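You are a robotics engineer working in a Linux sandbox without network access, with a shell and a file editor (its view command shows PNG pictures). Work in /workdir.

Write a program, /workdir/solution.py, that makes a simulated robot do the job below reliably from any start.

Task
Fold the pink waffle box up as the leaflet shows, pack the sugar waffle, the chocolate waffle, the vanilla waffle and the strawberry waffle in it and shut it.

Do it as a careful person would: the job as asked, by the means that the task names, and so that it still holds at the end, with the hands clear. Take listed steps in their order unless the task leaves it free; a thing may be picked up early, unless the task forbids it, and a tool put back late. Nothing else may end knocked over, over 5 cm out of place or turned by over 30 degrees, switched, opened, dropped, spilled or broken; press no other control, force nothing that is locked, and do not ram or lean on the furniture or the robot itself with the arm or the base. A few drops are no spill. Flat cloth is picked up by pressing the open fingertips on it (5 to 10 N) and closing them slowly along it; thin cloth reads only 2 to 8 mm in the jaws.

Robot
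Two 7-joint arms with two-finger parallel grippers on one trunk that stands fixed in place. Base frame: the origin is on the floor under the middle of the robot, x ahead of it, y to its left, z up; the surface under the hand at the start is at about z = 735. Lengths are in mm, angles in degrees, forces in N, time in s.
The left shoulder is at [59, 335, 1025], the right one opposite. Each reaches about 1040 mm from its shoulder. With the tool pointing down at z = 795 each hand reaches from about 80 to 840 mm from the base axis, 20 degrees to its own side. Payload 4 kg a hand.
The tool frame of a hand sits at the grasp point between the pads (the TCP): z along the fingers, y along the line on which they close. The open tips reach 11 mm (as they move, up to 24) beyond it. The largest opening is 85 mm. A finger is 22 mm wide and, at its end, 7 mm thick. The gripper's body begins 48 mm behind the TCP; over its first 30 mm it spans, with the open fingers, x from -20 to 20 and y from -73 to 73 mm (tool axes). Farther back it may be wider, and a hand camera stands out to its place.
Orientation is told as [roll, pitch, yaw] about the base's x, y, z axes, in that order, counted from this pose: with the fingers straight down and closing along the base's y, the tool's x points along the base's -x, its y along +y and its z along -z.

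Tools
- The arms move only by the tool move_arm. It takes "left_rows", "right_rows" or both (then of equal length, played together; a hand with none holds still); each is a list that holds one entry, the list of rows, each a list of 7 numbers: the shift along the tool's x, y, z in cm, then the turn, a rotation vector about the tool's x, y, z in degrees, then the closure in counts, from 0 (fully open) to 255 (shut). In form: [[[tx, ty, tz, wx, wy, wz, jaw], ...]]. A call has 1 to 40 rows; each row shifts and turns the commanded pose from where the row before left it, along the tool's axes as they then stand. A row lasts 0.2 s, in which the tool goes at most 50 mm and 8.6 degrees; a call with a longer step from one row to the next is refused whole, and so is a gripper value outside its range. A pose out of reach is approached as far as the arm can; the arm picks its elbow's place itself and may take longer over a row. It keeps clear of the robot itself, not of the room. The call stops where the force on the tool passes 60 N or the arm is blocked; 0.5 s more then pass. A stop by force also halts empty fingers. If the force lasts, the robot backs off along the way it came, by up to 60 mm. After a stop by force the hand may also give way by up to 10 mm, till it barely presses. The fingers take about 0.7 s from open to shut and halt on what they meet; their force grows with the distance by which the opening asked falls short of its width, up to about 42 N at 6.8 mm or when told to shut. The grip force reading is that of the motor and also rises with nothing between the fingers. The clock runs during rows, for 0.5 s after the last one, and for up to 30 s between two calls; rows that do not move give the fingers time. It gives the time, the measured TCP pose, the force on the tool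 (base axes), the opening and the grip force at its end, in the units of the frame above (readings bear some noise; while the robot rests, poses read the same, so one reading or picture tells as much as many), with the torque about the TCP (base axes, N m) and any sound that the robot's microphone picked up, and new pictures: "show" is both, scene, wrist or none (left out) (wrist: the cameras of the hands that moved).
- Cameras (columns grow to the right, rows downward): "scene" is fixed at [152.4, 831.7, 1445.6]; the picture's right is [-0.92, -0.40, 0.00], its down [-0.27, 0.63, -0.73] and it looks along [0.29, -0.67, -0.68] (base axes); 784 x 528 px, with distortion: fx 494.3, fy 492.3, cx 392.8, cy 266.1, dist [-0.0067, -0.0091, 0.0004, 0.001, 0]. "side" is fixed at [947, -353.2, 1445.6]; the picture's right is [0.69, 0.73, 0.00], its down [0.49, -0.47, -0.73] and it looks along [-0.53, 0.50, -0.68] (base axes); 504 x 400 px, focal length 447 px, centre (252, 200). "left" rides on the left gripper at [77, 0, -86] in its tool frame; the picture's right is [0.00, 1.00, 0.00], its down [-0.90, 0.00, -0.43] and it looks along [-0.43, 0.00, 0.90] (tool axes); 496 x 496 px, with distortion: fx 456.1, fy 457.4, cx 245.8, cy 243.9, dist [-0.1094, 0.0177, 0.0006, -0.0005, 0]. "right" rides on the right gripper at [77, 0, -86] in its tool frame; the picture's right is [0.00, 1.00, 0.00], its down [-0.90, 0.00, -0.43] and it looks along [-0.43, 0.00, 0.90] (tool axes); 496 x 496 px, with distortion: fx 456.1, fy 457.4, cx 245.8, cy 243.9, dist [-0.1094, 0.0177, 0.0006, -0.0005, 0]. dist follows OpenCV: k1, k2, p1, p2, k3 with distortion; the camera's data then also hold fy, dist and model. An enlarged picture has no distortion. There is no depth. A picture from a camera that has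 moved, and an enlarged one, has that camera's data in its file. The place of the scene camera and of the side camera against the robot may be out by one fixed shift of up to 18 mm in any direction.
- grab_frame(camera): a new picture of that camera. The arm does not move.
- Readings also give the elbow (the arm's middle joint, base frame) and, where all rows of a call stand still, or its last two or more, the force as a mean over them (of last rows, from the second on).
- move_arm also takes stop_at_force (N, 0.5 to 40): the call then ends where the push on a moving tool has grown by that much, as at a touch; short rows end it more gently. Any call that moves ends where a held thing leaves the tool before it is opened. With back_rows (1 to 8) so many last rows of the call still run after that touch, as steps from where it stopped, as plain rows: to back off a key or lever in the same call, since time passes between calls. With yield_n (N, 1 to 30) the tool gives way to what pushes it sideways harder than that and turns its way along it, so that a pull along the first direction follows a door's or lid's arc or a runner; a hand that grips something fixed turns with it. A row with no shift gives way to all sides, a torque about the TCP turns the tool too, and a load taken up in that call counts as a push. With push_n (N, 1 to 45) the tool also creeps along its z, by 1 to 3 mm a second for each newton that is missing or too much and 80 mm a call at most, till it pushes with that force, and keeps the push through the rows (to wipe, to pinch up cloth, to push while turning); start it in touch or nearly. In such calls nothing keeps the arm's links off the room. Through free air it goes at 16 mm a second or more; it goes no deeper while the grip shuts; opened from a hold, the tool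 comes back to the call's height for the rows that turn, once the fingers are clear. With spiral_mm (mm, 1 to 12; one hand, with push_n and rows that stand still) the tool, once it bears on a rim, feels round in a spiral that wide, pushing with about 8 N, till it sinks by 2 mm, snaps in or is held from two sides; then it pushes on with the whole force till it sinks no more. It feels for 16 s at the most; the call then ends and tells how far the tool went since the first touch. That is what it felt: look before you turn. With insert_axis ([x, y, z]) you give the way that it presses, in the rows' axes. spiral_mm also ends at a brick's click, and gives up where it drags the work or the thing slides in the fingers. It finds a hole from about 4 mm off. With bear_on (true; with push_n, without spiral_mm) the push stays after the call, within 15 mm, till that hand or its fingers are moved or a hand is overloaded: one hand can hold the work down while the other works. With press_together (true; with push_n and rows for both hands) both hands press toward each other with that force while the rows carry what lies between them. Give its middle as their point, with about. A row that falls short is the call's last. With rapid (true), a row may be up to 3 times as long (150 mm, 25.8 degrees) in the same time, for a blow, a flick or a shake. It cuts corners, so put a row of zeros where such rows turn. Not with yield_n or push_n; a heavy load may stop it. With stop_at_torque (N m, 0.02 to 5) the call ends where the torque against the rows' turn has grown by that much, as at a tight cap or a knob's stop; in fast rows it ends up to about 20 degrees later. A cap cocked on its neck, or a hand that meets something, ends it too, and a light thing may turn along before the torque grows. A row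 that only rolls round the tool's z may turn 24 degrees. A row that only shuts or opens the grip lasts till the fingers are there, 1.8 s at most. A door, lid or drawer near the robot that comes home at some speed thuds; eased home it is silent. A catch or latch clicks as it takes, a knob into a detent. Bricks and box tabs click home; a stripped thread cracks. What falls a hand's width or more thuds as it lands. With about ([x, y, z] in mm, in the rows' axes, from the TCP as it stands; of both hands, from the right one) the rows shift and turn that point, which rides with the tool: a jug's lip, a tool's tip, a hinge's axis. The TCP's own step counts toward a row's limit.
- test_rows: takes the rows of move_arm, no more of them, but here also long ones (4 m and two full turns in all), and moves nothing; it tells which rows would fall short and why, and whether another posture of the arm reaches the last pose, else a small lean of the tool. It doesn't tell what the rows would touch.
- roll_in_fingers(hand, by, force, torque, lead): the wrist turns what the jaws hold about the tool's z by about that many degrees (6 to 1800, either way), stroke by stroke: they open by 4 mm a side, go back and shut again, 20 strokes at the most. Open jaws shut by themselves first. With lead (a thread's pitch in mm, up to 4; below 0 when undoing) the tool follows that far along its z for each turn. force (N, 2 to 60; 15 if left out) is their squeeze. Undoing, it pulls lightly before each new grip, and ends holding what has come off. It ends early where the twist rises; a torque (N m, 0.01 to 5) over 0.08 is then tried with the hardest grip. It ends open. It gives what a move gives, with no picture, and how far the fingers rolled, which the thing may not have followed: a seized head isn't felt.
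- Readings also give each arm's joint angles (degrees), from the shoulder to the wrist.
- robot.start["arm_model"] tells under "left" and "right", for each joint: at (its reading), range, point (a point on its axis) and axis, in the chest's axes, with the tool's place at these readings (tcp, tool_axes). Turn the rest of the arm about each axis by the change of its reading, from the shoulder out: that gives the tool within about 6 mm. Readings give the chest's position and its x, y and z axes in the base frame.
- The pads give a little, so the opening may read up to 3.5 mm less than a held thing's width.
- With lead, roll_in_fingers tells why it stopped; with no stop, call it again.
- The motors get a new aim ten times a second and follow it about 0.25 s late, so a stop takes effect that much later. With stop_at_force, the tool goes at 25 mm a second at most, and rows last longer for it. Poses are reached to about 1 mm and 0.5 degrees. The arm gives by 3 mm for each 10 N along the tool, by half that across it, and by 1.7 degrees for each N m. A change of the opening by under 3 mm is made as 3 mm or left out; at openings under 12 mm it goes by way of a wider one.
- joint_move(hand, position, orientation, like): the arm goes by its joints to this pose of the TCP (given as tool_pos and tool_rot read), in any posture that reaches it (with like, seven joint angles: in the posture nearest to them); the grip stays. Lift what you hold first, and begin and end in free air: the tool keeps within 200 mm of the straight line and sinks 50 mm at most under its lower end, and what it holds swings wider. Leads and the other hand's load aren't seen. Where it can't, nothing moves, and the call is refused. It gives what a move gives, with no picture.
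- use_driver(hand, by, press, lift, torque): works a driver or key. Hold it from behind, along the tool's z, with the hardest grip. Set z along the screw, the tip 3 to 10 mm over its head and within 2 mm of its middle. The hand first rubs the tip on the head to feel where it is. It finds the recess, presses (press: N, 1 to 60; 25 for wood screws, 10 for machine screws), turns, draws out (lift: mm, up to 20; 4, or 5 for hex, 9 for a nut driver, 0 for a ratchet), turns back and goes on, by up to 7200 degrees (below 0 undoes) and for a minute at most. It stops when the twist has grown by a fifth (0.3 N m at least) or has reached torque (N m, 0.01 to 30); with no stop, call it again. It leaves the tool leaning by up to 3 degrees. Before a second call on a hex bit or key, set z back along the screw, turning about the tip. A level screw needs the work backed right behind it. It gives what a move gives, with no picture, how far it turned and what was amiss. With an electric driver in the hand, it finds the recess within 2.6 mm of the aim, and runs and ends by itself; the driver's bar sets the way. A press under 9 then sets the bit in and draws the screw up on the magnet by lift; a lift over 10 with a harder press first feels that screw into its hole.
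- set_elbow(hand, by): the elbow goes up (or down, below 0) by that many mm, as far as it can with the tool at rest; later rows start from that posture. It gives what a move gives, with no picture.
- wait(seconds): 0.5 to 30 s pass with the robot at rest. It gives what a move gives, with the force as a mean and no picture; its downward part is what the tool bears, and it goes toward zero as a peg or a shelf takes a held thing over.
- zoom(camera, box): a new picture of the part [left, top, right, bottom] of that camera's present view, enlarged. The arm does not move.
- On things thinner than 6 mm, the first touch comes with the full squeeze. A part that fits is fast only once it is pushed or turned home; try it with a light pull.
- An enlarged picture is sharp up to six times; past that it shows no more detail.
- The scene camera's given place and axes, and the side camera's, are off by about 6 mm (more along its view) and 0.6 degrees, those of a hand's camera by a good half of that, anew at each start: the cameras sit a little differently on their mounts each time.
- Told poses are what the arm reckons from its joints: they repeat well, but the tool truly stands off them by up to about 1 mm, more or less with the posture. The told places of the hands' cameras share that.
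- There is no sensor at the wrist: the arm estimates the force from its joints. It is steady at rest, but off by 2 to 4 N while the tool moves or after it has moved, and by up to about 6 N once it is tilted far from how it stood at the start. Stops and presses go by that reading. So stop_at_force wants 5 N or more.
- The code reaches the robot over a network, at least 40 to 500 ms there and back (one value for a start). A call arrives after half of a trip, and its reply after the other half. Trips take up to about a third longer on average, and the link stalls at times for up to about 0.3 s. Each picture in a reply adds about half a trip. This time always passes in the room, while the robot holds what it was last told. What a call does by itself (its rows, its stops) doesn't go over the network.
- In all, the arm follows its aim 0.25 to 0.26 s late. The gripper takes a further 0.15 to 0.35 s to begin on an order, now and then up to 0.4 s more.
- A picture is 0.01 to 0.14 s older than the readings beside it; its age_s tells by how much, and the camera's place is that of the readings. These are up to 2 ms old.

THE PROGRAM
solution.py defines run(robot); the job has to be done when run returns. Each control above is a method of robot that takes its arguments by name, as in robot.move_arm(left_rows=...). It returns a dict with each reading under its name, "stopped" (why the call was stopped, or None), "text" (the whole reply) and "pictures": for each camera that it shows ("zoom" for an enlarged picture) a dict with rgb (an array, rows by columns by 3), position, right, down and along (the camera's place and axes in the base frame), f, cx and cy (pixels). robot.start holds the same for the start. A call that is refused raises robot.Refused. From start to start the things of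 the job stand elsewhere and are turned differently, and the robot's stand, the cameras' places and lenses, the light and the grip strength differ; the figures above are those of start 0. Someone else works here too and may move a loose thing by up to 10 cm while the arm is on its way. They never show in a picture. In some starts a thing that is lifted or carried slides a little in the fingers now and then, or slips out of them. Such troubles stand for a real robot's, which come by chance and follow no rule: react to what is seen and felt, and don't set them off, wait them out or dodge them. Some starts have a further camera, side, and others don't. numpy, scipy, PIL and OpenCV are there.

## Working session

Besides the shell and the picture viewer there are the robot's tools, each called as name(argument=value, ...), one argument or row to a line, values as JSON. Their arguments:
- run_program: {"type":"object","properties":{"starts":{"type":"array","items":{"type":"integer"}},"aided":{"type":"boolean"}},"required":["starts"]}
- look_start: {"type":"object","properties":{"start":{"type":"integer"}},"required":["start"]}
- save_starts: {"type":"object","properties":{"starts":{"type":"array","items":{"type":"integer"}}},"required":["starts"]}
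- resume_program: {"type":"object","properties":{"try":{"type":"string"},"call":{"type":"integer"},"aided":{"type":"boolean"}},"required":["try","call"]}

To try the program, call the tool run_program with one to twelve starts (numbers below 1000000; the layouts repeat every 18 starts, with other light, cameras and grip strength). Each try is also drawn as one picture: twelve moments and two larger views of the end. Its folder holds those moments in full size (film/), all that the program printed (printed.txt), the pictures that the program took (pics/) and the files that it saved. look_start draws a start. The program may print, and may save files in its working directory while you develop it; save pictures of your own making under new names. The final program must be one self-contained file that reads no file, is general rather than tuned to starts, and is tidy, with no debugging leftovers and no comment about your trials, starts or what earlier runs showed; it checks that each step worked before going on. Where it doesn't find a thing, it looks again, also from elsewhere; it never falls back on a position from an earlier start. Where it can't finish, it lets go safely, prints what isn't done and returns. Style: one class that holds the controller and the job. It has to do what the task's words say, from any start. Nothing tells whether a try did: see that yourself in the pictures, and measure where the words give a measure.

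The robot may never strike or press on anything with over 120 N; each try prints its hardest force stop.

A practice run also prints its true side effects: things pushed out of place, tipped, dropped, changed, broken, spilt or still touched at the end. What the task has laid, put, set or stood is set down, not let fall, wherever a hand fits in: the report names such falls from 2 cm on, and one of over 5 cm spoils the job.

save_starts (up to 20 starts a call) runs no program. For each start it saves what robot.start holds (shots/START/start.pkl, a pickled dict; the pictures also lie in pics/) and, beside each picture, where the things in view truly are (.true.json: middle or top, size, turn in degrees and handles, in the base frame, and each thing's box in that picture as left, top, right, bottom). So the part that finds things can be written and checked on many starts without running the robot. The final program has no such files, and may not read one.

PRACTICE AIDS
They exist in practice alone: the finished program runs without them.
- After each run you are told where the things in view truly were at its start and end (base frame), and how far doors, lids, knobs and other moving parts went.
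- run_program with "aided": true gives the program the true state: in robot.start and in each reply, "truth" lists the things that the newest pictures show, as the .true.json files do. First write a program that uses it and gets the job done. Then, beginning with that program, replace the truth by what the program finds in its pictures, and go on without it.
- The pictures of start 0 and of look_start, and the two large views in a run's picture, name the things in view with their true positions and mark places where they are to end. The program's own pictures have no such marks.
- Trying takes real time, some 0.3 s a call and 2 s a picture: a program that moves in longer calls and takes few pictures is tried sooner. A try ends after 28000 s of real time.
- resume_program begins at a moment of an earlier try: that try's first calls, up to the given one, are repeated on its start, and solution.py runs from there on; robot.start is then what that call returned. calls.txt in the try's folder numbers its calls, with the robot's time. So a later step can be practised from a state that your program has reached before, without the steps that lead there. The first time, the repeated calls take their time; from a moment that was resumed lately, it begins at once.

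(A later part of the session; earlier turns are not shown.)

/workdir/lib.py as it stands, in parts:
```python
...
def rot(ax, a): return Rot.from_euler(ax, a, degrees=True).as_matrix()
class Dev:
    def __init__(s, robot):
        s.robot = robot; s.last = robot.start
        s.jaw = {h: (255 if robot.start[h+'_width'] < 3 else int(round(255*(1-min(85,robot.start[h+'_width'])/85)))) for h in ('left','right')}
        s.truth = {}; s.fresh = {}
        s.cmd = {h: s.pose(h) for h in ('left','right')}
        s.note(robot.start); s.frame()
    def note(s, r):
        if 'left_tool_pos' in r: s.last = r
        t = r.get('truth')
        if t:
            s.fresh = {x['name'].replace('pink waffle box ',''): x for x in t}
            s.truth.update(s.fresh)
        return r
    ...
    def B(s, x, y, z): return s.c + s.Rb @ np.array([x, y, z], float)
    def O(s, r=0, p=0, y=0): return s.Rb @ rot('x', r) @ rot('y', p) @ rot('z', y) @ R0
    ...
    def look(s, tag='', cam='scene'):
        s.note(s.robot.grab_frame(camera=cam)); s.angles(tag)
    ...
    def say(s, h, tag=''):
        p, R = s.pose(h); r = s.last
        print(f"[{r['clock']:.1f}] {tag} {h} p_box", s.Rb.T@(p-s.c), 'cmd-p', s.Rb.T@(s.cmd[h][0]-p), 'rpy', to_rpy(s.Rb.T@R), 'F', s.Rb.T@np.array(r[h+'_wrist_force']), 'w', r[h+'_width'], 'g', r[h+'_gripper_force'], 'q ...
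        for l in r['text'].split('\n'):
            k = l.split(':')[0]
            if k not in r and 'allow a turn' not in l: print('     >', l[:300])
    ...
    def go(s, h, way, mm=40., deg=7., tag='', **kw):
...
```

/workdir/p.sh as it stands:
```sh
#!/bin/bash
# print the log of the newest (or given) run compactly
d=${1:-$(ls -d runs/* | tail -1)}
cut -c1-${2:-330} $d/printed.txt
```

View /workdir/view/a.png

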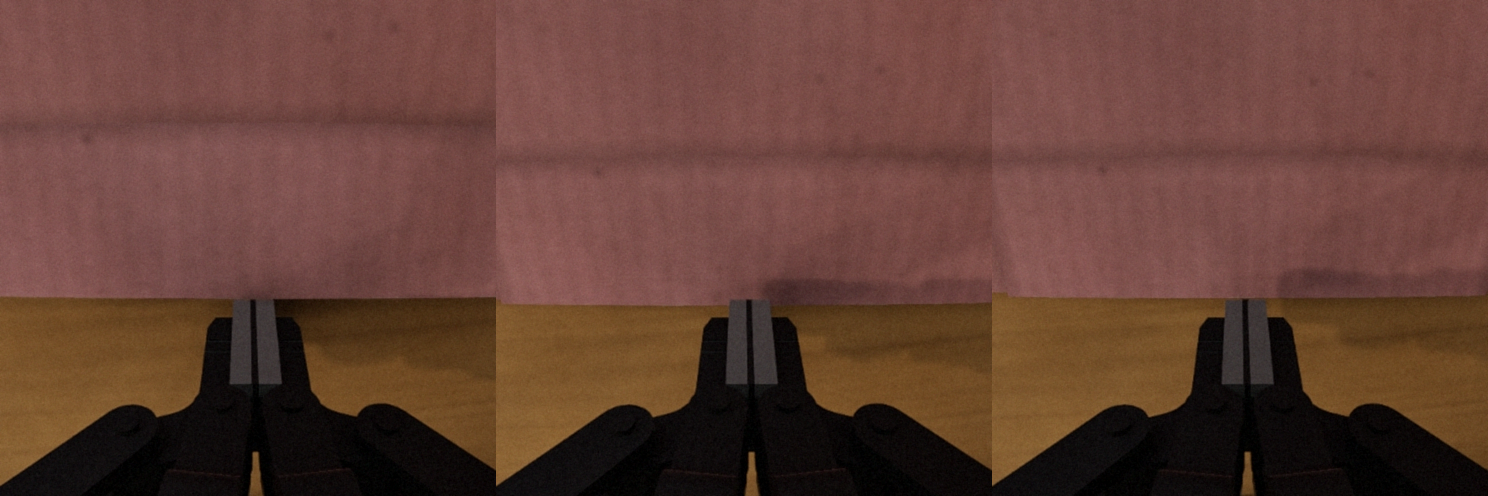

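```bash
cd /workdir; cat > exp.py <<'EOF'
def run(robot):
    d = Dev(robot); B, O = d.B, d.O
    d.look('start', 'left'); d.c = np.array([380,149,735.]); d.yaw=-6; d.Rb=rot('z',-6)
    z = 23.4
    d.cmd['left'] = (B(156, 0, z), O())
    def arc(a, pre, lag=0): return B(106.3+47*np.cos(np.radians(a))+11-pre, 0, z+47*np.sin(np.radians(a))-lag)
    for a in (3, 6, 8, 10, 12, 14, 16, 18, 21, 24, 28, 32, 40):
        d.go('left', [(arc(a, 12, 1), O())], mm=2, tag=f'a{a}', show='wrist')
        if d.fresh['right side']['now'] < 1: break
EOF
sed -i "s/, 'q', r\[h+'_joint angles'\], r\['stopped'\] or '')/, 'q', r[h+'_joint angles'] if s.q else '', (r['stopped'] or '')[:90])/; s/s.truth = {}; s.fresh = {}/s.truth = {}; s.fresh = {}; s.q = False/" lib.py
cat lib.py exp.py > solution.py
```

```text
(no output)
```

resume_program(
  try="runs/006_start1",
  call=10,
  aided=true,
)

```text
start 1: the program ran to its end; ended at 24 s after 8 calls; force stops 0; side effects: waffle box is still touched; picture: runs/008_start1/film.png
truly, at the start (base frame, mm): pink waffle box middle [380.0, 149.0, 736.0], turned -6.0 degrees; sugar waffle middle [392.0, -152.0, 749.0], turned 135.0 degrees; pink waffle box inside top [380.0, 150.0, 737.0], turned -6.0 degrees; chocolate waffle middle [336.0, -204.0, 749.0], turned 130.0 degrees; vanilla waffle middle [470.0, -235.0, 749.0], turned 132.0 degrees; strawberry waffle middle [415.0, -287.0, 749.0], turned 136.0 degrees; pink waffle box right side middle [510.0, 136.0, 736.0], turned to 0.0 degrees (shut 90.0, open 0.0); waffle box leaflet middle [738.0, 118.0, 868.0], turned -92.0 degrees; pink waffle box right front ear middle [498.0, 24.0, 736.0], turned to -0.0 degrees (shut 90.0, open 0.0); pink waffle box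 right back ear middle [521.0, 244.0, 736.0], turned to 0.0 degrees (shut 90.0, open 0.0); pink waffle box front wall middle [368.0, 39.0, 736.0], turned to -0.0 degrees (shut 90.0, open 0.0); pink waffle box wall top middle [366.0, 13.0, 736.0], turned to -0.0 degrees (shut 90.0, open 0.0); pink waffle box back wall middle [391.0, 258.0, 736.0], turned to -0.0 degrees (shut 90.0, open 0.0); pink waffle box inner wall middle [363.0, -14.0, 736.0], turned to -0.0 degrees (shut 90.0, open 0.0); pink waffle box right lid wing middle [523.0, 354.0, 736.0], turned to 0.0 degrees (shut 90.0, open 0.0); waffle tray middle [403.0, -219.0, 741.0], turned 43.0 degrees
truly, at the end (base frame, mm): pink waffle box middle [378.0, 152.0, 736.0], turned -6.0 degrees; pink waffle box inside top [378.0, 153.0, 737.0], turned -6.0 degrees; vanilla waffle middle [470.0, -235.0, 749.0], turned 132.0 degrees; strawberry waffle middle [415.0, -287.0, 749.0], turned 136.0 degrees; pink waffle box right side middle [508.0, 138.0, 736.0], turned to 0.0 degrees (shut 90.0, open 0.0); pink waffle box left side middle [248.0, 165.0, 736.0], turned to 0.0 degrees (shut 90.0, open 0.0); pink waffle box right front ear middle [496.0, 27.0, 736.0], turned to 0.0 degrees (shut 90.0, open 0.0); pink waffle box front wall middle [366.0, 42.0, 736.0], turned to 0.0 degrees (shut 90.0, open 0.0); pink waffle box right back ear middle [519.0, 247.0, 736.0], turned to 0.0 degrees (shut 90.0, open 0.0); pink waffle box back wall middle [389.0, 261.0, 736.0], turned to 0.0 degrees (shut 90.0, open 0.0); pink waffle box wall top middle [363.0, 15.0, 736.0], turned to -0.0 degrees (shut 90.0, open 0.0); pink waffle box left back ear middle [260.0, 274.0, 736.0], turned to 0.0 degrees (shut 90.0, open 0.0);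 pink waffle box left front ear middle [236.0, 54.0, 736.0], turned to 0.0 degrees (shut 90.0, open 0.0); pink waffle box inner wall middle [361.0, -11.0, 736.0], turned to -0.0 degrees (shut 90.0, open 0.0); waffle box leaflet middle [738.0, 118.0, 868.0], turned -92.0 degrees; pink waffle box lid middle [400.0, 366.0, 736.0], turned to -0.0 degrees (shut 90.0, open 0.0)
truly, parts that move: pink waffle box right side turns from 90 (shut) to 0 (open) degrees: 0 at the start, 0 to 14 on the way, 0 at the end; pink waffle box right front ear turns from 90 (shut) to 0 (open) degrees: -0 at the start, -0 to -0 on the way, 0 at the end; pink waffle box right back ear turns from 90 (shut) to 0 (open) degrees: 0 at the start, 0 to 0 on the way, 0 at the end; pink waffle box front wall turns from 90 (shut) to 0 (open) degrees: -0 at the start, -0 to -0 on the way, 0 at the end; pink waffle box wall top turns from 90 (shut) to 0 (open) degrees: -0 at the start, -0 to -0 on the way, -0 at the end; pink waffle box back wall turns from 90 (shut) to 0 (open) degrees: -0 at the start, -0 to -0 on the way, 0 at the end; pink waffle box inner wall turns from 90 (shut) to 0 (open) degrees: -0 at the start, -0 to -0 on the way, -0 at the end; pink waffle box right lid wing turns from 90 (shut) to 0 (open) degrees: 0 at the start, 0 to 0 on the way, 0 at the end
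start BOX ([380.0, 150.0, 736.0], -6.0, 0) {'right side': 1.7}
[18.6] a3 left p_box [162.4   1.9  27.4] cmd-p [-10.2  -1.9  -2.5] rpy [-0.2 -1.5  0.3] F [14.4 -0.6 -0.2] w 0.0 g 22.6 q  
a3 BOX ([378.0, 151.0, 736.0], -6.0, 0) {'right side': 3.4}
[19.6] a6 left p_box [162.    1.9  30.1] cmd-p [-9.9 -1.9 -2.8] rpy [-0.2 -1.6  0.4] F [15.3  0.4  0.1] w 0.0 g 23.3 q  
a6 BOX ([378.0, 151.0, 736.0], -6.0, 0) {'right side': 6.6}
[20.4] a8 left p_box [161.3   2.3  31. ] cmd-p [-9.5 -2.3 -2.1] rpy [-0.2 -1.5  0.3] F [14.5 -0.3 -0.1] w 0.0 g 22.9 q  
a8 BOX ([378.0, 151.0, 736.0], -6.0, 0) {'right side': 7.9}
[21.2] a10 left p_box [161.1   2.3  32.8] cmd-p [-9.6 -2.3 -2.2] rpy [-0.2 -1.4  0.3] F [13.7  0.9 -0.3] w 0.0 g 23.0 q  
a10 BOX ([378.0, 152.0, 736.0], -6.0, 0) {'right side': 10.1}
[22.0] a12 left p_box [160.9   2.2  34.9] cmd-p [-9.7 -2.2 -2.7] rpy [-0.2 -1.4  0.3] F [13.8  0.8 -0.6] w 0.0 g 22.5 q  
a12 BOX ([378.0, 152.0, 736.0], -6.0, 0) {'right side': 12.5}
[22.8] a14 left p_box [160.4   2.3  35.8] cmd-p [-9.5 -2.3 -2. ] rpy [-0.2 -1.4  0.3] F [14.   0.6 -1. ] w 0.0 g 22.8 q  
a14 BOX ([378.0, 152.0, 736.0], -6.0, 0) {'right side': 14.0}
[23.8] a16 left p_box [150.5   0.   35.7] cmd-p [-0.  -0.  -0.3] rpy [-0.1 -0.1  0.1] F [-0.5 -1.6 -0.7] w 0.0 g 26.6 q  
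a16 BOX ([378.0, 152.0, 736.0], -6.0, 0) {}
```

```bash
cd /workdir; cat > exp.py <<'EOF'
def run(robot):
    d = Dev(robot); B, O = d.B, d.O
    d.look('start', 'left'); d.c = np.array([380,149,735.]); d.yaw=-6; d.Rb=rot('z',-6)
    z = 23.4
    d.cmd['left'] = (B(156, 0, z), O())
    def arc(a, pre, lag=0, roll=0):
        R = O(roll)
        return (B(106.3+48*np.cos(np.radians(a))+11-pre, 0, 48*np.sin(np.radians(a))-lag) - R@np.array([0,0,23.4]), R)
    for a, pre, lag, roll in ((6,9,1,0), (7,9,1,10), (8,9,1,20), (12,9,1.5,20), (16,9,2,20), (20,8,2,20), (25,7,2,20), (30,6,3,20), (45,5,5,20), (60,4,7,20), (75,3,8,20), (90,2,10,20)):
        d.go('left', [arc(a, pre, lag, roll)], mm=2, deg=2, tag=f'a{a}', show='wrist')
        if d.fresh['right side']['now'] < 1: return
    d.go('left', [(B(150, 0, 58), O())], mm=10, tag='back', show='wrist')
    d.go('left', [(B(170, 0, 58), O())], mm=10, tag='back', show='wrist')
    d.note(robot.wait(seconds=5)); d.look('later', 'left')
    d.note(robot.wait(seconds=20)); d.look('later', 'left')
EOF
cat lib.py exp.py > solution.py
```

```text
(no output)
```

resume_program(
  try="runs/006_start1",
  call=10,
  aided=true,
)

```text
start 1: the program ran to its end; ended at 63 s after 19 calls; force stops 0; side effects: waffle box is still touched; picture: runs/009_start1/film.png
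truly, at the start (base frame, mm): pink waffle box middle [380.0, 149.0, 736.0], turned -6.0 degrees; sugar waffle middle [392.0, -152.0, 749.0], turned 135.0 degrees; pink waffle box inside top [380.0, 150.0, 737.0], turned -6.0 degrees; chocolate waffle middle [336.0, -204.0, 749.0], turned 130.0 degrees; vanilla waffle middle [470.0, -235.0, 749.0], turned 132.0 degrees; strawberry waffle middle [415.0, -287.0, 749.0], turned 136.0 degrees; pink waffle box right side middle [510.0, 136.0, 736.0], turned to 0.0 degrees (shut 90.0, open 0.0); waffle box leaflet middle [738.0, 118.0, 868.0], turned -92.0 degrees; pink waffle box right front ear middle [498.0, 24.0, 736.0], turned to -0.0 degrees (shut 90.0, open 0.0); pink waffle box right back ear middle [521.0, 244.0, 736.0], turned to 0.0 degrees (shut 90.0, open 0.0); pink waffle box front wall middle [368.0, 39.0, 736.0], turned to -0.0 degrees (shut 90.0, open 0.0); pink waffle box wall top middle [366.0, 13.0, 736.0], turned to -0.0 degrees (shut 90.0, open 0.0); pink waffle box back wall middle [391.0, 258.0, 736.0], turned to -0.0 degrees (shut 90.0, open 0.0); pink waffle box inner wall middle [363.0, -14.0, 736.0], turned to -0.0 degrees (shut 90.0, open 0.0); pink waffle box right lid wing middle [523.0, 354.0, 736.0], turned to 0.0 degrees (shut 90.0, open 0.0); waffle tray middle [403.0, -219.0, 741.0], turned 43.0 degrees
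truly, at the end (base frame, mm): pink waffle box middle [380.0, 152.0, 736.0], turned -6.0 degrees; pink waffle box inside top [380.0, 154.0, 737.0], turned -6.0 degrees; vanilla waffle middle [470.0, -235.0, 749.0], turned 132.0 degrees; strawberry waffle middle [415.0, -287.0, 749.0], turned 136.0 degrees; pink waffle box right side middle [510.0, 139.0, 738.0], turned to 4.6 degrees (shut 90.0, open 0.0); pink waffle box left side middle [250.0, 166.0, 736.0], turned to 0.0 degrees (shut 90.0, open 0.0); pink waffle box front wall middle [369.0, 43.0, 736.0], turned to 0.0 degrees (shut 90.0, open 0.0); pink waffle box back wall middle [391.0, 262.0, 736.0], turned to 0.0 degrees (shut 90.0, open 0.0); pink waffle box right front ear middle [498.0, 28.0, 738.0], turned to -0.0 degrees (shut 90.0, open 0.0); pink waffle box right back ear middle [521.0, 248.0, 738.0], turned to 0.0 degrees (shut 90.0, open 0.0); pink waffle box wall top middle [366.0, 16.0, 736.0], turned to -0.0 degrees (shut 90.0, open 0.0); pink waffle box left back ear middle [262.0, 275.0, 736.0], turned to 0.0 degrees (shut 90.0, open 0.0); pink waffle box left front ear middle [239.0, 55.0, 736.0], turned to -0.0 degrees (shut 90.0, open 0.0); pink waffle box inner wall middle [363.0, -11.0, 736.0], turned to -0.0 degrees (shut 90.0, open 0.0); waffle box leaflet middle [738.0, 118.0, 868.0], turned -92.0 degrees; pink waffle box lid middle [402.0, 367.0, 736.0], turned to -0.0 degrees (shut 90.0, open 0.0)
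truly, parts that move: pink waffle box right side turns from 90 (shut) to 0 (open) degrees: 0 at the start, 0 to 21.9 on the way, 4.6 at the end; pink waffle box right front ear turns from 90 (shut) to 0 (open) degrees: -0 at the start, -0 to -0 on the way, -0 at the end; pink waffle box right back ear turns from 90 (shut) to 0 (open) degrees: 0 at the start, 0 to 0 on the way, 0 at the end; pink waffle box front wall turns from 90 (shut) to 0 (open) degrees: -0 at the start, -0 to -0 on the way, 0 at the end; pink waffle box wall top turns from 90 (shut) to 0 (open) degrees: -0 at the start, -0 to -0 on the way, -0 at the end; pink waffle box back wall turns from 90 (shut) to 0 (open) degrees: -0 at the start, -0 to -0 on the way, 0 at the end; pink waffle box inner wall turns from 90 (shut) to 0 (open) degrees: -0 at the start, -0 to -0 on the way, -0 at the end; pink waffle box right lid wing turns from 90 (shut) to 0 (open) degrees: 0 at the start, 0 to 0 on the way, 0 at the end
 a7 left p_box [163.6  -2.4  30.1] cmd-p [-7.7 -1.7 -2.2] rpy [ 9.8 -1.   0.2] F [11.3 -0.9 -1.1] w 0.0 g 23.4 q  
a7 BOX ([379.0, 150.0, 736.0], -6.0, 0) {'right side': 7.4}
[21.8] a8 left p_box [163.2  -6.6  29.7] cmd-p [-7.3 -1.4 -2. ] rpy [20. -1.  0.] F [10.6  0.5 -1. ] w 0.0 g 22.3 q  
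a8 BOX ([379.0, 151.0, 736.0], -6.0, 0) {'right side': 7.7}
[22.8] a12 left p_box [163.   -6.3  32.2] cmd-p [-7.7 -1.7 -1.7] rpy [19.9 -1.1  0. ] F [11.9  0.1 -1.6] w 0.0 g 23.0 q  
a12 BOX ([379.0, 151.0, 736.0], -6.0, 0) {'right side': 10.5}
[23.8] a16 left p_box [162.2  -6.3  34.6] cmd-p [-7.8 -1.7 -1.4] rpy [19.9 -1.1  0. ] F [11.6 -0.3 -1.7] w 0.0 g 22.8 q  
a16 BOX ([379.0, 151.0, 736.0], -6.0, 0) {'right side': 13.4}
[24.8] a20 left p_box [161.6  -6.   37.5] cmd-p [-7.2 -2.  -1.1] rpy [19.9 -1.   0. ] F [ 9.2 -0.8 -1.8] w 0.0 g 23.3 q  
a20 BOX ([379.0, 151.0, 736.0], -6.0, 0) {'right side': 17.2}
[25.9] a25 left p_box [160.2  -6.1  41.1] cmd-p [-6.4 -1.9 -0.8] rpy [19.9 -0.9  0. ] F [ 8.4  0.3 -1.3] w 0.0 g 23.8 q  
a25 BOX ([379.0, 151.0, 736.0], -6.0, 0) {'right side': 21.9}
[26.9] a30 left p_box [153.4  -7.4  42.9] cmd-p [-0.5 -0.6  0.1] rpy [19.9  0.   0.1] F [-2.3 -0.5 -1.2] w 0.0 g 26.6 q  
a30 BOX ([379.0, 151.0, 736.0], -6.0, 0) {'right side': 4.6}
[28.7] a45 left p_box [146.5  -7.1  50.9] cmd-p [-0.3 -0.9  0. ] rpy [19.9  0.   0.1] F [-1.2 -0.9 -2.3] w 0.0 g 26.5 q  
a45 BOX ([379.0, 151.0, 736.0], -6.0, 0) {'right side': 4.6}
[30.5] a60 left p_box [137.8  -7.   56.6] cmd-p [-0.5 -1.  -0. ] rpy [19.9  0.   0.1] F [-1.  -0.  -2.2] w 0.0 g 26.3 q  
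a60 BOX ([379.0, 151.0, 736.0], -6.0, 0) {'right side': 4.6}
[32.3] a75 left p_box [126.5  -7.3  60. ] cmd-p [ 0.3 -0.7  0.4] rpy [19.9  0.   0. ] F [-0.8 -1.1 -0.6] w 0.0 g 26.2 q  
a75 BOX ([379.0, 151.0, 736.0], -6.0, 0) {'right side': 4.6}
[34.3] a90 left p_box [115.4  -7.   59.4] cmd-p [-0.1 -1.   0.6] rpy [19.9  0.   0.1] F [-2.  -0.9 -1. ] w 0.0 g 27.0 q  
a90 BOX ([379.0, 151.0, 736.0], -6.0, 0) {'right side': 4.6}
[35.8] back left p_box [150.3   1.1  57.4] cmd-p [-0.3 -1.1  0.6] rpy [ 0.1  0.2 -0.1] F [-1.6 -0.1 -0.1] w 0.0 g 27.3 q  
back BOX ([379.0, 151.0, 736.0], -6.0, 0) {'right side': 4.6}
[37.1] back left p_box [170.5   0.9  57.2] cmd-p [-0.5 -0.9  0.8] rpy [ 0.1  0.2 -0.1] F [-0.7 -1.7  1.4] w 0.0 g 25.9 q  
back BOX ([379.0, 151.0, 736.0], -6.0, 0) {'right side': 4.6}
later BOX ([380.0, 152.0, 736.0], -6.0, 0) {'right side': 4.6}
later BOX ([380.0, 152.0, 736.0], -6.0, 0) {'right side': 4.6}
```

```bash
cd /workdir; cat > exp.py <<'EOF'
def run(robot):
    d = Dev(robot); B, O = d.B, d.O
    d.go('left', [(B(170, 0, 150), O(), 0), (B(170, 0, 22), O())], tag='above')
    d.go('right', [(B(-40, 0, 250), O(), 0), (B(-40, 0, 22), O())], tag='above')
    d.go('right', [(B(-40, 0, 0), O())], mm=3, stop_at_force=6, tag='touch')
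    d.go('right', [(None, None)]*3, push_n=30, bear_on=True, tag='press')
    d.go('left', [(B(172, 0, 0), O(0,0,3))], mm=3, stop_at_force=6, tag='touch')
    z = d.pose('left')[0][2]-735-.3
    def pose(x, za, zb, yaw):
        R = O(np.degrees((za-zb)/92), 0, yaw)
        return (B(x, 0, (za+zb)/2) - R@np.array([-11*0,0,z]), R)
    e = 106.3+48+11
    d.go('left', [pose(e+5, 0, 0, 3)], tag='down')
    d.go('left', [pose(e+2.4-8, 0, 0, 3)], mm=1.5, tag='edge', show='wrist')
    d.go('left', [pose(e+2.4-8.5, 6, .5, 3)], mm=1, deg=1, tag='lift', show='wrist')
    d.go('left', [pose(e+2.4-8.5, 6, .5, -3)], mm=1, deg=1.5, tag='swap', show='wrist')
    def arc(a, pre, lag, yaw=-3):
        zb = 48*np.sin(np.radians(a))-lag
        return pose(106.3+48*np.cos(np.radians(a))+11-pre, zb, zb, yaw)
    for a, pre, lag, yaw in ((16, 6, 8, -3), (25, 7, 9, 0), (35, 6, 10, 0), (45,5,10,0), (60,4,10,0), (75,3,10,0), (90,2,10,0)):
        d.go('left', [arc(a, pre, lag, yaw)], mm=2, deg=2, tag=f'a{a}', show='wrist')
        if d.fresh['right side']['now'] < 1: return
    d.go('left', [pose(150, 38, 38, 0)], mm=10, tag='back', show='wrist')
    d.note(robot.wait(seconds=10)); d.look('later', 'left')
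    for x in (106, 100, 92):
        d.go('left', [pose(x, 36, 36, 0)], mm=5, tag=f'over{x}', show='wrist')
        d.go('left', [pose(150, 38, 38, 0)], mm=10, tag='back', show='wrist')
    d.note(robot.wait(seconds=30)); d.look('later', 'left')
EOF
cat lib.py exp.py > solution.py
```

```text
(no output)
```

run_program(
  starts=[1],
  aided=true,
)

```text
start 1: the program ran to its end; ended at 84 s after 27 calls; force stops 0; side effects: waffle box is still touched; picture: runs/010_start1/film.png
truly, at the start (base frame, mm): pink waffle box middle [380.0, 149.0, 736.0], turned -6.0 degrees; sugar waffle middle [392.0, -152.0, 749.0], turned 135.0 degrees; pink waffle box inside top [380.0, 150.0, 737.0], turned -6.0 degrees; chocolate waffle middle [336.0, -204.0, 749.0], turned 130.0 degrees; vanilla waffle middle [470.0, -235.0, 749.0], turned 132.0 degrees; strawberry waffle middle [415.0, -287.0, 749.0], turned 136.0 degrees; pink waffle box right side middle [510.0, 136.0, 736.0], turned to 0.0 degrees (shut 90.0, open 0.0); waffle box leaflet middle [738.0, 118.0, 868.0], turned -92.0 degrees; pink waffle box right front ear middle [498.0, 24.0, 736.0], turned to -0.0 degrees (shut 90.0, open 0.0); pink waffle box right back ear middle [521.0, 244.0, 736.0], turned to 0.0 degrees (shut 90.0, open 0.0); pink waffle box front wall middle [368.0, 39.0, 736.0], turned to -0.0 degrees (shut 90.0, open 0.0); pink waffle box wall top middle [366.0, 13.0, 736.0], turned to -0.0 degrees (shut 90.0, open 0.0); pink waffle box back wall middle [391.0, 258.0, 736.0], turned to -0.0 degrees (shut 90.0, open 0.0); pink waffle box inner wall middle [363.0, -14.0, 736.0], turned to -0.0 degrees (shut 90.0, open 0.0); pink waffle box right lid wing middle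 [523.0, 354.0, 736.0], turned to 0.0 degrees (shut 90.0, open 0.0); waffle tray middle [403.0, -219.0, 741.0], turned 43.0 degrees
truly, at the end (base frame, mm): pink waffle box middle [380.0, 151.0, 736.0], turned -6.0 degrees; sugar waffle middle [392.0, -152.0, 749.0], turned 135.0 degrees; pink waffle box inside top [380.0, 152.0, 737.0], turned -6.0 degrees; chocolate waffle middle [336.0, -204.0, 749.0], turned 130.0 degrees; vanilla waffle middle [470.0, -235.0, 749.0], turned 132.0 degrees; strawberry waffle middle [415.0, -287.0, 749.0], turned 136.0 degrees; pink waffle box right side middle [503.0, 138.0, 753.0], turned to 43.6 degrees (shut 90.0, open 0.0); pink waffle box left side middle [250.0, 164.0, 736.0], turned to 0.0 degrees (shut 90.0, open 0.0); pink waffle box back wall middle [391.0, 260.0, 736.0], turned to 0.0 degrees (shut 90.0, open 0.0); pink waffle box right back ear middle [514.0, 247.0, 753.0], turned to 0.0 degrees (shut 90.0, open 0.0); pink waffle box front wall middle [369.0, 41.0, 736.0], turned to 0.0 degrees (shut 90.0, open 0.0); pink waffle box right front ear middle [492.0, 27.0, 753.0], turned to -0.0 degrees (shut 90.0, open 0.0); pink waffle box left back ear middle [261.0, 273.0, 736.0], turned to 0.0 degrees (shut 90.0, open 0.0); pink waffle box wall top middle [366.0, 14.0, 736.0], turned to -0.0 degrees (shut 90.0, open 0.0); pink waffle box left front ear middle [239.0, 53.0, 736.0], turned to 0.0 degrees (shut 90.0, open 0.0); pink waffle box inner wall middle [363.0, -12.0, 736.0], turned to -0.0 degrees (shut 90.0, open 0.0)
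truly, parts that move: pink waffle box right side turns from 90 (shut) to 0 (open) degrees: 0 at the start, 0 to 90.7 on the way, 43.6 at the end; pink waffle box right front ear turns from 90 (shut) to 0 (open) degrees: -0 at the start, -0 to -0 on the way, -0 at the end; pink waffle box right back ear turns from 90 (shut) to 0 (open) degrees: 0 at the start, 0 to 0 on the way, 0 at the end; pink waffle box front wall turns from 90 (shut) to 0 (open) degrees: -0 at the start, -0 to -0 on the way, 0 at the end; pink waffle box wall top turns from 90 (shut) to 0 (open) degrees: -0 at the start, -0 to -0 on the way, -0 at the end; pink waffle box back wall turns from 90 (shut) to 0 (open) degrees: -0 at the start, -0 to -0 on the way, 0 at the end; pink waffle box inner wall turns from 90 (shut) to 0 (open) degrees: -0 at the start, -0 to -0 on the way, -0 at the end; pink waffle box right lid wing turns from 90 (shut) to 0 (open) degrees: 0 at the start, 0 to 0 on the way, 0 at the end
d-p [-7.1 -1.5 -1.6] rpy [-0.2 -0.5  0.4] F [10.  -0.6  0.3] w 85.2 g 0.0 q  
a25 BOX ([379.0, 150.0, 736.0], -6.0, 0) {'right side': 21.2}
[21.0] a35 left p_box [157.9   2.   30.2] cmd-p [-7.2 -2.  -2.5] rpy [-0.2 -0.5  0.4] F [9.6 0.2 1.2] w 85.2 g 0.1 q  
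a35 BOX ([379.0, 150.0, 736.0], -6.0, 0) {'right side': 30.4}
[22.4] a45 left p_box [153.    2.   37.3] cmd-p [-6.8 -2.  -3.2] rpy [-0.2 -0.4  0.4] F [ 7.8 -0.6  2.8] w 85.2 g 0.1 q  
a45 BOX ([379.0, 150.0, 736.0], -6.0, 0) {'right side': 41.0}
[24.2] a60 left p_box [141.8   1.5  44.2] cmd-p [-4.5 -1.5 -2.4] rpy [-0.2 -0.2  0.4] F [ 5.2 -1.9  2.9] w 85.2 g 0.2 q  
a60 BOX ([379.0, 150.0, 736.0], -6.0, 0) {'right side': 58.5}
[26.1] a75 left p_box [128.5   1.3  47.3] cmd-p [-1.7 -1.3 -0.7] rpy [-0.1  0.1  0.4] F [ 2.6 -0.6 -0.4] w 85.2 g 0.1 q  
a75 BOX ([379.0, 150.0, 736.0], -6.0, 0) {'right side': 76.0}
[27.9] a90 left p_box [116.6   1.2  48.7] cmd-p [-1.3 -1.2 -0.5] rpy [-0.1  0.1  0.4] F [ 2.7 -1.2 -0.3] w 85.2 g 0.2 q  
a90 BOX ([379.0, 150.0, 736.0], -6.0, 0) {'right side': 90.7}
[29.3] back left p_box [150.4   1.2  48.3] cmd-p [-0.4 -1.2 -0.1] rpy [-0.2  0.3  0.4] F [ 0.3 -0.8 -0.5] w 85.2 g 0.1 q  
back BOX ([379.0, 150.0, 736.0], -6.0, 0) {'right side': 43.6}
later BOX ([379.0, 150.0, 736.0], -6.0, 0) {'right side': 43.6}
[42.4] over106 left p_box [106.9   1.   47.6] cmd-p [-0.9 -1.  -1.4] rpy [-0.1  0.1  0.3] F [-0.7  0.3  0.3] w 85.2 g 0.1 q  
over106 BOX ([379.0, 150.0, 736.0], -6.0, 0) {'right side': 43.6}
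[44.0] back left p_box [150.1   0.9  48.6] cmd-p [-0.1 -0.9 -0.4] rpy [-0.2  0.2  0.3] F [-0.7 -1.  -0.4] w 85.2 g 0.2 q  
back BOX ([379.0, 150.0, 736.0], -6.0, 0) {'right side': 43.6}
[46.8] over100 left p_box [101.4   1.   46.9] cmd-p [-1.4 -1.  -0.7] rpy [-0.1  0.1  0.3] F [ 0.8 -0.3  0.2] w 85.2 g 0.1 q  
over100 BOX ([379.0, 150.0, 736.0], -6.0, 0) {'right side': 43.6}
[48.6] back left p_box [150.3   1.6  48. ] cmd-p [-0.3 -1.6  0.2] rpy [-0.2  0.3  0.3] F [-0.4 -0.  -0.3] w 85.2 g 0.0 q  
back BOX ([379.0, 150.0, 736.0], -6.0, 0) {'right side': 43.6}
[51.7] over92 left p_box [95.9  0.6 47. ] cmd-p [-3.9 -0.6 -0.8] rpy [-0.2  0.6  0.3] F [ 5.6 -0.9 -0.4] w 85.2 g 0.2 q  
over92 BOX ([380.0, 150.0, 736.0], -6.0, 0) {'right side': 43.6}
[53.5] back left p_box [151.6   1.4  47.2] cmd-p [-1.6 -1.4  1. ] rpy [-0.2  0.3  0.3] F [-2.3 -0.   0.6] w 85.2 g 0.1 q  
back BOX ([380.0, 150.0, 736.0], -6.0, 0) {'right side': 43.6}
later BOX ([380.0, 151.0, 736.0], -6.0, 0) {'right side': 43.6}
```

```bash
cd /workdir; ./p.sh runs/010_start1 135 | head -18
```

```text
[2.0] above left p_box [169.5  -0.5  21.1] cmd-p [0.5 0.5 0.9] rpy [-0.1  0.1  0.2] F [-1.6 -0.2 -0.1] w 85.2 g 0.1 q  
[6.2] above right p_box [-40.7   0.5  22.5] cmd-p [ 0.7 -0.5 -0.5] rpy [-0.  -0.1 -0.1] F [-1.4  0.5 -0.4] w 85.2 g 0.0 q  
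[7.9] touch right p_box [-40.4   0.1  13.6] cmd-p [  0.4  -0.1 -13.6] rpy [ 0.  -0.1 -0.2] F [-1.2 -0.1  1.4] w 85.2 g 0.8 q  stopped i
[9.1] press right p_box [-40.3   1.1  12.9] cmd-p [-0.1 -1.   0.7] rpy [-0.2 -0.3 -0.1] F [-3.2 -6.2 26.1] w 86.0 g 2.4 q  
[11.0] touch left p_box [169.5  -1.2  10.5] cmd-p [  2.5   1.2 -10.5] rpy [ 0.  -0.1  2. ] F [0.2 0.5 0.4] w 85.2 g 0.4 q  stopped in r
[11.8] down left p_box [171.2   0.8  10.7] cmd-p [-0.9 -0.8 -0.5] rpy [-0.3  0.2  3.4] F [-1.2 -0.7  2. ] w 85.2 g 0.2 q  
[14.0] edge left p_box [166.4   1.3  11.7] cmd-p [-6.7 -1.3 -1.5] rpy [-0.3 -0.6  2.6] F [9.1 0.9 0. ] w 85.2 g 0.0 q  
edge BOX ([380.0, 149.0, 736.0], -6.0, 0) {'right side': 0.9}
[15.4] lift left p_box [165.5   1.4  14.2] cmd-p [-6.3 -2.  -0.8] rpy [ 3.  -0.8  2.5] F [ 9.1  1.2 -1.6] w 85.2 g 0.2 q  
lift BOX ([379.0, 150.0, 736.0], -6.0, 0) {'right side': 6.8}
[17.0] swap left p_box [165.2   1.1  14.5] cmd-p [-6.  -1.7 -1.1] rpy [ 3.4 -0.3 -1.6] F [ 8.4 -1.5 -1. ] w 85.2 g 0.1 q  
swap BOX ([379.0, 150.0, 736.0], -6.0, 0) {'right side': 7.3}
[18.2] a16 left p_box [164.3   1.3  16.7] cmd-p [-6.8 -1.3 -1.3] rpy [ 0.  -0.7 -1.5] F [ 8.4 -1.6 -0.8] w 85.2 g 0.0 q  
a16 BOX ([379.0, 150.0, 736.0], -6.0, 0) {'right side': 13.4}
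[19.6] a25 left p_box [160.9   1.5  23.1] cmd-p [-7.1 -1.5 -1.6] rpy [-0.2 -0.5  0.4] F [10.  -0.6  0.3] w 85.2 g 0.0 q  
a25 BOX ([379.0, 150.0, 736.0], -6.0, 0) {'right side': 21.2}
[21.0] a35 left p_box [157.9   2.   30.2] cmd-p [-7.2 -2.  -2.5] rpy [-0.2 -0.5  0.4] F [9.6 0.2 1.2] w 85.2 g 0.1 q  
a35 BOX ([379.0, 150.0, 736.0], -6.0, 0) {'right side': 30.4}
```

```bash
cd /workdir; cat runs/010_start1/calls.txt | sed -n 14,20p; cat > exp.py <<'EOF'
def run(robot):
    d = Dev(robot); B, O = d.B, d.O
    d.look('start', 'left'); d.c = np.array([380,149,735.]); d.yaw=-6; d.Rb=rot('z',-6)
    z = 10.3
    def pose(x, zz, p=0):
        R = O(0, p, 0)
        return (B(x, 0, zz) - R@np.array([11,0,z]), R)
    d.go('right', [(B(-40, 0, 30), O(0,0,0)), (B(-90, 0, 60), O(0,-25,0)), (B(-90, 0, 20), O(0,-25,0))], tag='shift')
    d.go('right', [(B(-90, 0, 0), O(0,-25,0))], mm=3, stop_at_force=8, tag='touch')
    d.go('right', [(None, None)]*3, push_n=15, bear_on=True, tag='press')
    d.go('left', [pose(150, 30), pose(140, 22)], tag='low', show='wrist')
    def fold(a, hold=0):
        way = [pose(106.3+35*np.cos(np.radians(t)), 1+35*np.sin(np.radians(t))) for t in np.arange(45, a+1, 7.5)]
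        d.go('left', way, mm=10, tag=f'to{a}', show='wrist')
        if hold: d.note(robot.wait(seconds=hold)); d.say('left', 'held')
        d.go('left', way[::-1]+[pose(140, 22)], mm=10, tag=f'rel{a}', show='wrist')
    fold(90); fold(90, 20); fold(105); fold(120); fold(135); fold(150); fold(150, 20); fold(165); fold(172.5)
EOF
cat lib.py exp.py > solution.py
```

```text
14 24.2 s move_arm
15 26.1 s move_arm
16 27.9 s move_arm
17 29.3 s move_arm
18 39.9 s wait
19 40.0 s grab_frame
20 42.4 s move_arm
```

resume_program(
  try="runs/010_start1",
  call=17,
  aided=true,
)

```text
start 1: the program ran to its end; ended at 133 s after 25 calls; force stops 0; side effects: waffle box is still touched; picture: runs/011_start1/film.png
truly, at the start (base frame, mm): pink waffle box middle [380.0, 149.0, 736.0], turned -6.0 degrees; sugar waffle middle [392.0, -152.0, 749.0], turned 135.0 degrees; pink waffle box inside top [380.0, 150.0, 737.0], turned -6.0 degrees; chocolate waffle middle [336.0, -204.0, 749.0], turned 130.0 degrees; vanilla waffle middle [470.0, -235.0, 749.0], turned 132.0 degrees; strawberry waffle middle [415.0, -287.0, 749.0], turned 136.0 degrees; pink waffle box right side middle [510.0, 136.0, 736.0], turned to 0.0 degrees (shut 90.0, open 0.0); waffle box leaflet middle [738.0, 118.0, 868.0], turned -92.0 degrees; pink waffle box right front ear middle [498.0, 24.0, 736.0], turned to -0.0 degrees (shut 90.0, open 0.0); pink waffle box right back ear middle [521.0, 244.0, 736.0], turned to 0.0 degrees (shut 90.0, open 0.0); pink waffle box front wall middle [368.0, 39.0, 736.0], turned to -0.0 degrees (shut 90.0, open 0.0); pink waffle box wall top middle [366.0, 13.0, 736.0], turned to -0.0 degrees (shut 90.0, open 0.0); pink waffle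 box back wall middle [391.0, 258.0, 736.0], turned to -0.0 degrees (shut 90.0, open 0.0); pink waffle box inner wall middle [363.0, -14.0, 736.0], turned to -0.0 degrees (shut 90.0, open 0.0); pink waffle box right lid wing middle [523.0, 354.0, 736.0], turned to 0.0 degrees (shut 90.0, open 0.0); waffle tray middle [403.0, -219.0, 741.0], turned 43.0 degrees
truly, at the end (base frame, mm): pink waffle box middle [380.0, 151.0, 736.0], turned -6.0 degrees; sugar waffle middle [392.0, -152.0, 749.0], turned 135.0 degrees; pink waffle box inside top [380.0, 152.0, 737.0], turned -6.0 degrees; chocolate waffle middle [336.0, -204.0, 749.0], turned 130.0 degrees; vanilla waffle middle [470.0, -235.0, 749.0], turned 132.0 degrees; strawberry waffle middle [415.0, -287.0, 749.0], turned 136.0 degrees; pink waffle box right side middle [486.0, 140.0, 761.0], turned to 90.1 degrees (shut 90.0, open 0.0); pink waffle box left side middle [250.0, 164.0, 736.0], turned to 0.2 degrees (shut 90.0, open 0.0); pink waffle box right front ear middle [491.0, 32.0, 760.0], turned to -33.5 degrees (shut 90.0, open 0.0); pink waffle box right back ear middle [511.0, 243.0, 760.0], turned to -33.5 degrees (shut 90.0, open 0.0); pink waffle box left front ear middle [239.0, 53.0, 736.0], turned to 0.0 degrees (shut 90.0, open 0.0); pink waffle box left back ear middle [262.0, 273.0, 736.0], turned to 0.0 degrees (shut 90.0, open 0.0); pink waffle box front wall middle [369.0, 41.0, 736.0], turned to 0.0 degrees (shut 90.0, open 0.0); pink waffle box back wall middle [392.0, 260.0, 736.0], turned to 0.0 degrees (shut 90.0, open 0.0); pink waffle box wall top middle [366.0, 14.0, 736.0], turned to -0.0 degrees (shut 90.0, open 0.0); pink waffle box inner wall middle [364.0, -12.0, 736.0],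 turned to -0.0 degrees (shut 90.0, open 0.0)
truly, parts that move: pink waffle box right side turns from 90 (shut) to 0 (open) degrees: 0 at the start, 0 to 153 on the way, 90.1 at the end; pink waffle box right front ear turns from 90 (shut) to 0 (open) degrees: -0 at the start, -42.4 to -0 on the way, -33.5 at the end; pink waffle box right back ear turns from 90 (shut) to 0 (open) degrees: 0 at the start, -42.3 to 0 on the way, -33.5 at the end; pink waffle box front wall turns from 90 (shut) to 0 (open) degrees: -0 at the start, -0 to -0 on the way, 0 at the end; pink waffle box wall top turns from 90 (shut) to 0 (open) degrees: -0 at the start, -0 to -0 on the way, -0 at the end; pink waffle box back wall turns from 90 (shut) to 0 (open) degrees: -0 at the start, -0 to 0.1 on the way, 0 at the end; pink waffle box inner wall turns from 90 (shut) to 0 (open) degrees: -0 at the start, -0 to -0 on the way, -0 at the end; pink waffle box right lid wing turns from 90 (shut) to 0 (open) degrees: 0 at the start, 0 to 0 on the way, 0 at the end
0.8 -1. ] w 85.2 g 0.0 q  
rel120 BOX ([380.0, 150.0, 736.0], -6.0, 0) {'right side': 60.2}
[77.7] to135 left p_box [92.9  0.1 37. ] cmd-p [-0.3 -0.1 -1. ] rpy [-0.  -0.3 -0. ] F [ 1.6 -1.6  3.5] w 85.2 g 0.1 q  
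to135 BOX ([380.0, 150.0, 736.0], -6.0, 0) {'right side': 135.4}
[81.1] rel135 left p_box [151.3  -0.3  32.4] cmd-p [-0.3  0.3 -0.1] rpy [-0.  -0.1  0. ] F [-0.6 -1.  -0.3] w 85.2 g 0.0 q  
rel135 BOX ([380.0, 150.0, 736.0], -6.0, 0) {'right side': 68.9}
[84.7] to150 left p_box [90.6 -0.1 34.2] cmd-p [-3.6  0.1 -5.4] rpy [ 0.  -0.6 -0. ] F [ 4.3 -0.1  8.4] w 85.6 g 0.2 q  
to150 BOX ([380.0, 150.0, 736.0], -6.0, 0) {'right side': 141.0, 'right front ear': -8.2, 'right back ear': -8.1}
[88.5] rel150 left p_box [151.7   0.4  31.9] cmd-p [-0.7 -0.4  0.4] rpy [-0.  -0.1  0. ] F [ 0.8 -0.  -1.6] w 85.2 g 0.1 q  
rel150 BOX ([380.0, 150.0, 736.0], -6.0, 0) {'right side': 75.5, 'right front ear': -0.9, 'right back ear': -0.9}
[92.2] to150 left p_box [90.7 -0.2 33.9] cmd-p [-3.7  0.2 -5.1] rpy [ 0.  -0.6 -0. ] F [4.1 1.1 9.4] w 85.6 g 0.2 q  
to150 BOX ([380.0, 151.0, 736.0], -6.0, 0) {'right side': 141.3, 'right front ear': -8.9, 'right back ear': -8.9}
[112.8] held left p_box [89.4  0.1 32.4] cmd-p [-2.4 -0.1 -3.6] rpy [ 0.  -0.4  0. ] F [3.2 0.8 7.5] w 85.6 g 0.3 q  
[116.5] rel150 left p_box [151.5   0.2  32.7] cmd-p [-0.5 -0.2 -0.4] rpy [ 0.  -0.2 -0.1] F [-0.8 -0.7 -0.2] w 85.2 g 0.1 q  
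rel150 BOX ([380.0, 151.0, 736.0], -6.0, 0) {'right side': 86.3, 'right front ear': -8.9, 'right back ear': -8.9}
[120.6] to165 left p_box [88.2 -0.3 30.2] cmd-p [-4.7  0.3 -9.8] rpy [ 0.  -0.7 -0.1] F [ 3.6  0.8 17.5] w 85.6 g 0.5 q  
to165 BOX ([380.0, 151.0, 736.0], -6.0, 0) {'right side': 148.5, 'right front ear': -27.1, 'right back ear': -27.0}
[124.8] rel165 left p_box [150.8  -0.   32.3] cmd-p [0.2 0.  0. ] rpy [-0.  -0.1  0. ] F [-0.3 -1.3 -0.2] w 85.2 g 0.0 q  
rel165 BOX ([380.0, 151.0, 736.0], -6.0, 0) {'right side': 87.6, 'right front ear': -15.0, 'right back ear': -15.0}
[129.0] to172.5 left p_box [87.1 -0.7 27.4] cmd-p [ -4.6   0.7 -11.5] rpy [ 0.1 -0.6 -0.1] F [ 1.4  0.9 22.3] w 86.0 g 1.4 q  
to172.5 BOX ([380.0, 151.0, 736.0], -6.0, 0) {'right side': 153.0, 'right front ear': -42.4, 'right back ear': -42.3}
[133.4] rel172.5 left p_box [150.6   0.2  32.1] cmd-p [ 0.4 -0.2  0.2] rpy [-0.  -0.1  0. ] F [-1.1 -1.   0.6] w 85.2 g 0.1 q  
rel172.5 BOX ([380.0, 151.0, 736.0], -6.0, 0) {'right side': 90.1, 'right front ear': -33.5, 'right back ear': -33.5}
```

```bash
cd /workdir; ./p.sh "" 135
```

```text
start BOX ([379.0, 150.0, 736.0], -6.0, 0) {'right side': 43.6}
[31.2] shift right p_box [-87.7  -2.   16.3] cmd-p [-2.3  2.   3.7] rpy [  0.2 -25.2  -0.3] F [-0.5 -6.1 24.3] w 85.6 g 0.8 q  
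[32.4] touch right p_box [-88.3  -2.   17.1] cmd-p [ -1.7   2.  -17.1] rpy [ -0.  -25.2  -0.3] F [-1.2 -1.1  2.3] w 85.2 g 0.7 q  stopp
[33.6] press right p_box [-88.1  -1.9  16.6] cmd-p [-0.2 -0.1  0.5] rpy [  0.1 -24.8  -0.3] F [-4.2 -4.  15. ] w 85.6 g 0.9 q  
[34.6] low left p_box [152.1   0.1  32.1] cmd-p [-1.1 -0.1  0.2] rpy [ 0.2 -0.3 -0.2] F [-0.  -0.9  0.4] w 85.2 g 0.6 q  
low BOX ([379.0, 150.0, 736.0], -6.0, 0) {'right side': 43.8}
[36.6] to90 left p_box [117.6   0.4  46.2] cmd-p [-0.3 -0.4  0.1] rpy [ 0.3 -0.3  0. ] F [ 1.7 -0.5 -1. ] w 85.2 g 0.1 q  
to90 BOX ([379.0, 150.0, 736.0], -6.0, 0) {'right side': 89.7}
[38.8] rel90 left p_box [151.    0.1  32.2] cmd-p [-0.  -0.1  0.1] rpy [ 0.2 -0.1 -0.2] F [-1.3 -0.5 -0.1] w 85.2 g 0.0 q  
rel90 BOX ([379.0, 150.0, 736.0], -6.0, 0) {'right side': 46.0}
[40.8] to90 left p_box [118.4   0.2  46.2] cmd-p [-1.1 -0.2  0.1] rpy [ 0.3 -0.3  0. ] F [ 2.3  0.6 -1. ] w 85.2 g 0.2 q  
to90 BOX ([379.0, 150.0, 736.0], -6.0, 0) {'right side': 88.9}
[61.4] held left p_box [118.6  -0.   46.1] cmd-p [-1.3  0.   0.2] rpy [ 0.3 -0.2  0. ] F [ 2.4  0.7 -0.8] w 85.2 g 0.0 q  
[63.6] rel90 left p_box [151.1   0.2  32.5] cmd-p [-0.1 -0.2 -0.2] rpy [ 0.2 -0.1 -0.2] F [-0.6  0.4  0.3] w 85.2 g 0.0 q  
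rel90 BOX ([380.0, 150.0, 736.0], -6.0, 0) {'right side': 50.9}
[66.0] to105 left p_box [109.5   0.2  45.4] cmd-p [-1.2 -0.2 -0.3] rpy [ 0.2 -0.4  0.1] F [ 3.9  1.4 -0.6] w 85.2 g 0.0 q  
to105 BOX ([380.0, 150.0, 736.0], -6.0, 0) {'right side': 103.7}
[68.6] rel105 left p_box [151.3   0.3  32.3] cmd-p [-0.3 -0.3  0. ] rpy [ 0.2 -0.2 -0.1] F [-0.  -0.5 -0.4] w 85.2 g 0.0 q  
rel105 BOX ([380.0, 150.0, 736.0], -6.0, 0) {'right side': 54.4}
[71.5] to120 left p_box [101.6   0.4  42.8] cmd-p [-1.8 -0.4 -1.2] rpy [ 0.1 -0.4  0.1] F [3.  0.3 1.2] w 85.2 g 0.7 q  
to120 BOX ([380.0, 150.0, 736.0], -6.0, 0) {'right side': 117.8}
[74.5] rel120 left p_box [151.6   0.1  32.1] cmd-p [-0.6 -0.1  0.2] rpy [ 0.2 -0.2 -0.2] F [-0.7 -0.8 -1. ] w 85.2 g 0.0 q  
rel120 BOX ([380.0, 150.0, 736.0], -6.0, 0) {'right side': 60.2}
[77.7] to135 left p_box [92.9  0.1 37. ] cmd-p [-0.3 -0.1 -1. ] rpy [-0.  -0.3 -0. ] F [ 1.6 -1.6  3.5] w 85.2 g 0.1 q  
to135 BOX ([380.0, 150.0, 736.0], -6.0, 0) {'right side': 135.4}
[81.1] rel135 left p_box [151.3  -0.3  32.4] cmd-p [-0.3  0.3 -0.1] rpy [-0.  -0.1  0. ] F [-0.6 -1.  -0.3] w 85.2 g 0.0 q  
rel135 BOX ([380.0, 150.0, 736.0], -6.0, 0) {'right side': 68.9}
[84.7] to150 left p_box [90.6 -0.1 34.2] cmd-p [-3.6  0.1 -5.4] rpy [ 0.  -0.6 -0. ] F [ 4.3 -0.1  8.4] w 85.6 g 0.2 q  
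to150 BOX ([380.0, 150.0, 736.0], -6.0, 0) {'right side': 141.0, 'right front ear': -8.2, 'right back ear': -8.1}
[88.5] rel150 left p_box [151.7   0.4  31.9] cmd-p [-0.7 -0.4  0.4] rpy [-0.  -0.1  0. ] F [ 0.8 -0.  -1.6] w 85.2 g 0.1 q  
rel150 BOX ([380.0, 150.0, 736.0], -6.0, 0) {'right side': 75.5, 'right front ear': -0.9, 'right back ear': -0.9}
[92.2] to150 left p_box [90.7 -0.2 33.9] cmd-p [-3.7  0.2 -5.1] rpy [ 0.  -0.6 -0. ] F [4.1 1.1 9.4] w 85.6 g 0.2 q  
to150 BOX ([380.0, 151.0, 736.0], -6.0, 0) {'right side': 141.3, 'right front ear': -8.9, 'right back ear': -8.9}
[112.8] held left p_box [89.4  0.1 32.4] cmd-p [-2.4 -0.1 -3.6] rpy [ 0.  -0.4  0. ] F [3.2 0.8 7.5] w 85.6 g 0.3 q  
[116.5] rel150 left p_box [151.5   0.2  32.7] cmd-p [-0.5 -0.2 -0.4] rpy [ 0.  -0.2 -0.1] F [-0.8 -0.7 -0.2] w 85.2 g 0.1 q  
rel150 BOX ([380.0, 151.0, 736.0], -6.0, 0) {'right side': 86.3, 'right front ear': -8.9, 'right back ear': -8.9}
[120.6] to165 left p_box [88.2 -0.3 30.2] cmd-p [-4.7  0.3 -9.8] rpy [ 0.  -0.7 -0.1] F [ 3.6  0.8 17.5] w 85.6 g 0.5 q  
to165 BOX ([380.0, 151.0, 736.0], -6.0, 0) {'right side': 148.5, 'right front ear': -27.1, 'right back ear': -27.0}
[124.8] rel165 left p_box [150.8  -0.   32.3] cmd-p [0.2 0.  0. ] rpy [-0.  -0.1  0. ] F [-0.3 -1.3 -0.2] w 85.2 g 0.0 q  
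rel165 BOX ([380.0, 151.0, 736.0], -6.0, 0) {'right side': 87.6, 'right front ear': -15.0, 'right back ear': -15.0}
[129.0] to172.5 left p_box [87.1 -0.7 27.4] cmd-p [ -4.6   0.7 -11.5] rpy [ 0.1 -0.6 -0.1] F [ 1.4  0.9 22.3] w 86.0 g 1.4 q  
to172.5 BOX ([380.0, 151.0, 736.0], -6.0, 0) {'right side': 153.0, 'right front ear': -42.4, 'right back ear': -42.3}
[133.4] rel172.5 left p_box [150.6   0.2  32.1] cmd-p [ 0.4 -0.2  0.2] rpy [-0.  -0.1  0. ] F [-1.1 -1.   0.6] w 85.2 g 0.1 q  
rel172.5 BOX ([380.0, 151.0, 736.0], -6.0, 0) {'right side': 90.1, 'right front ear': -33.5, 'right back ear': -33.5}
```

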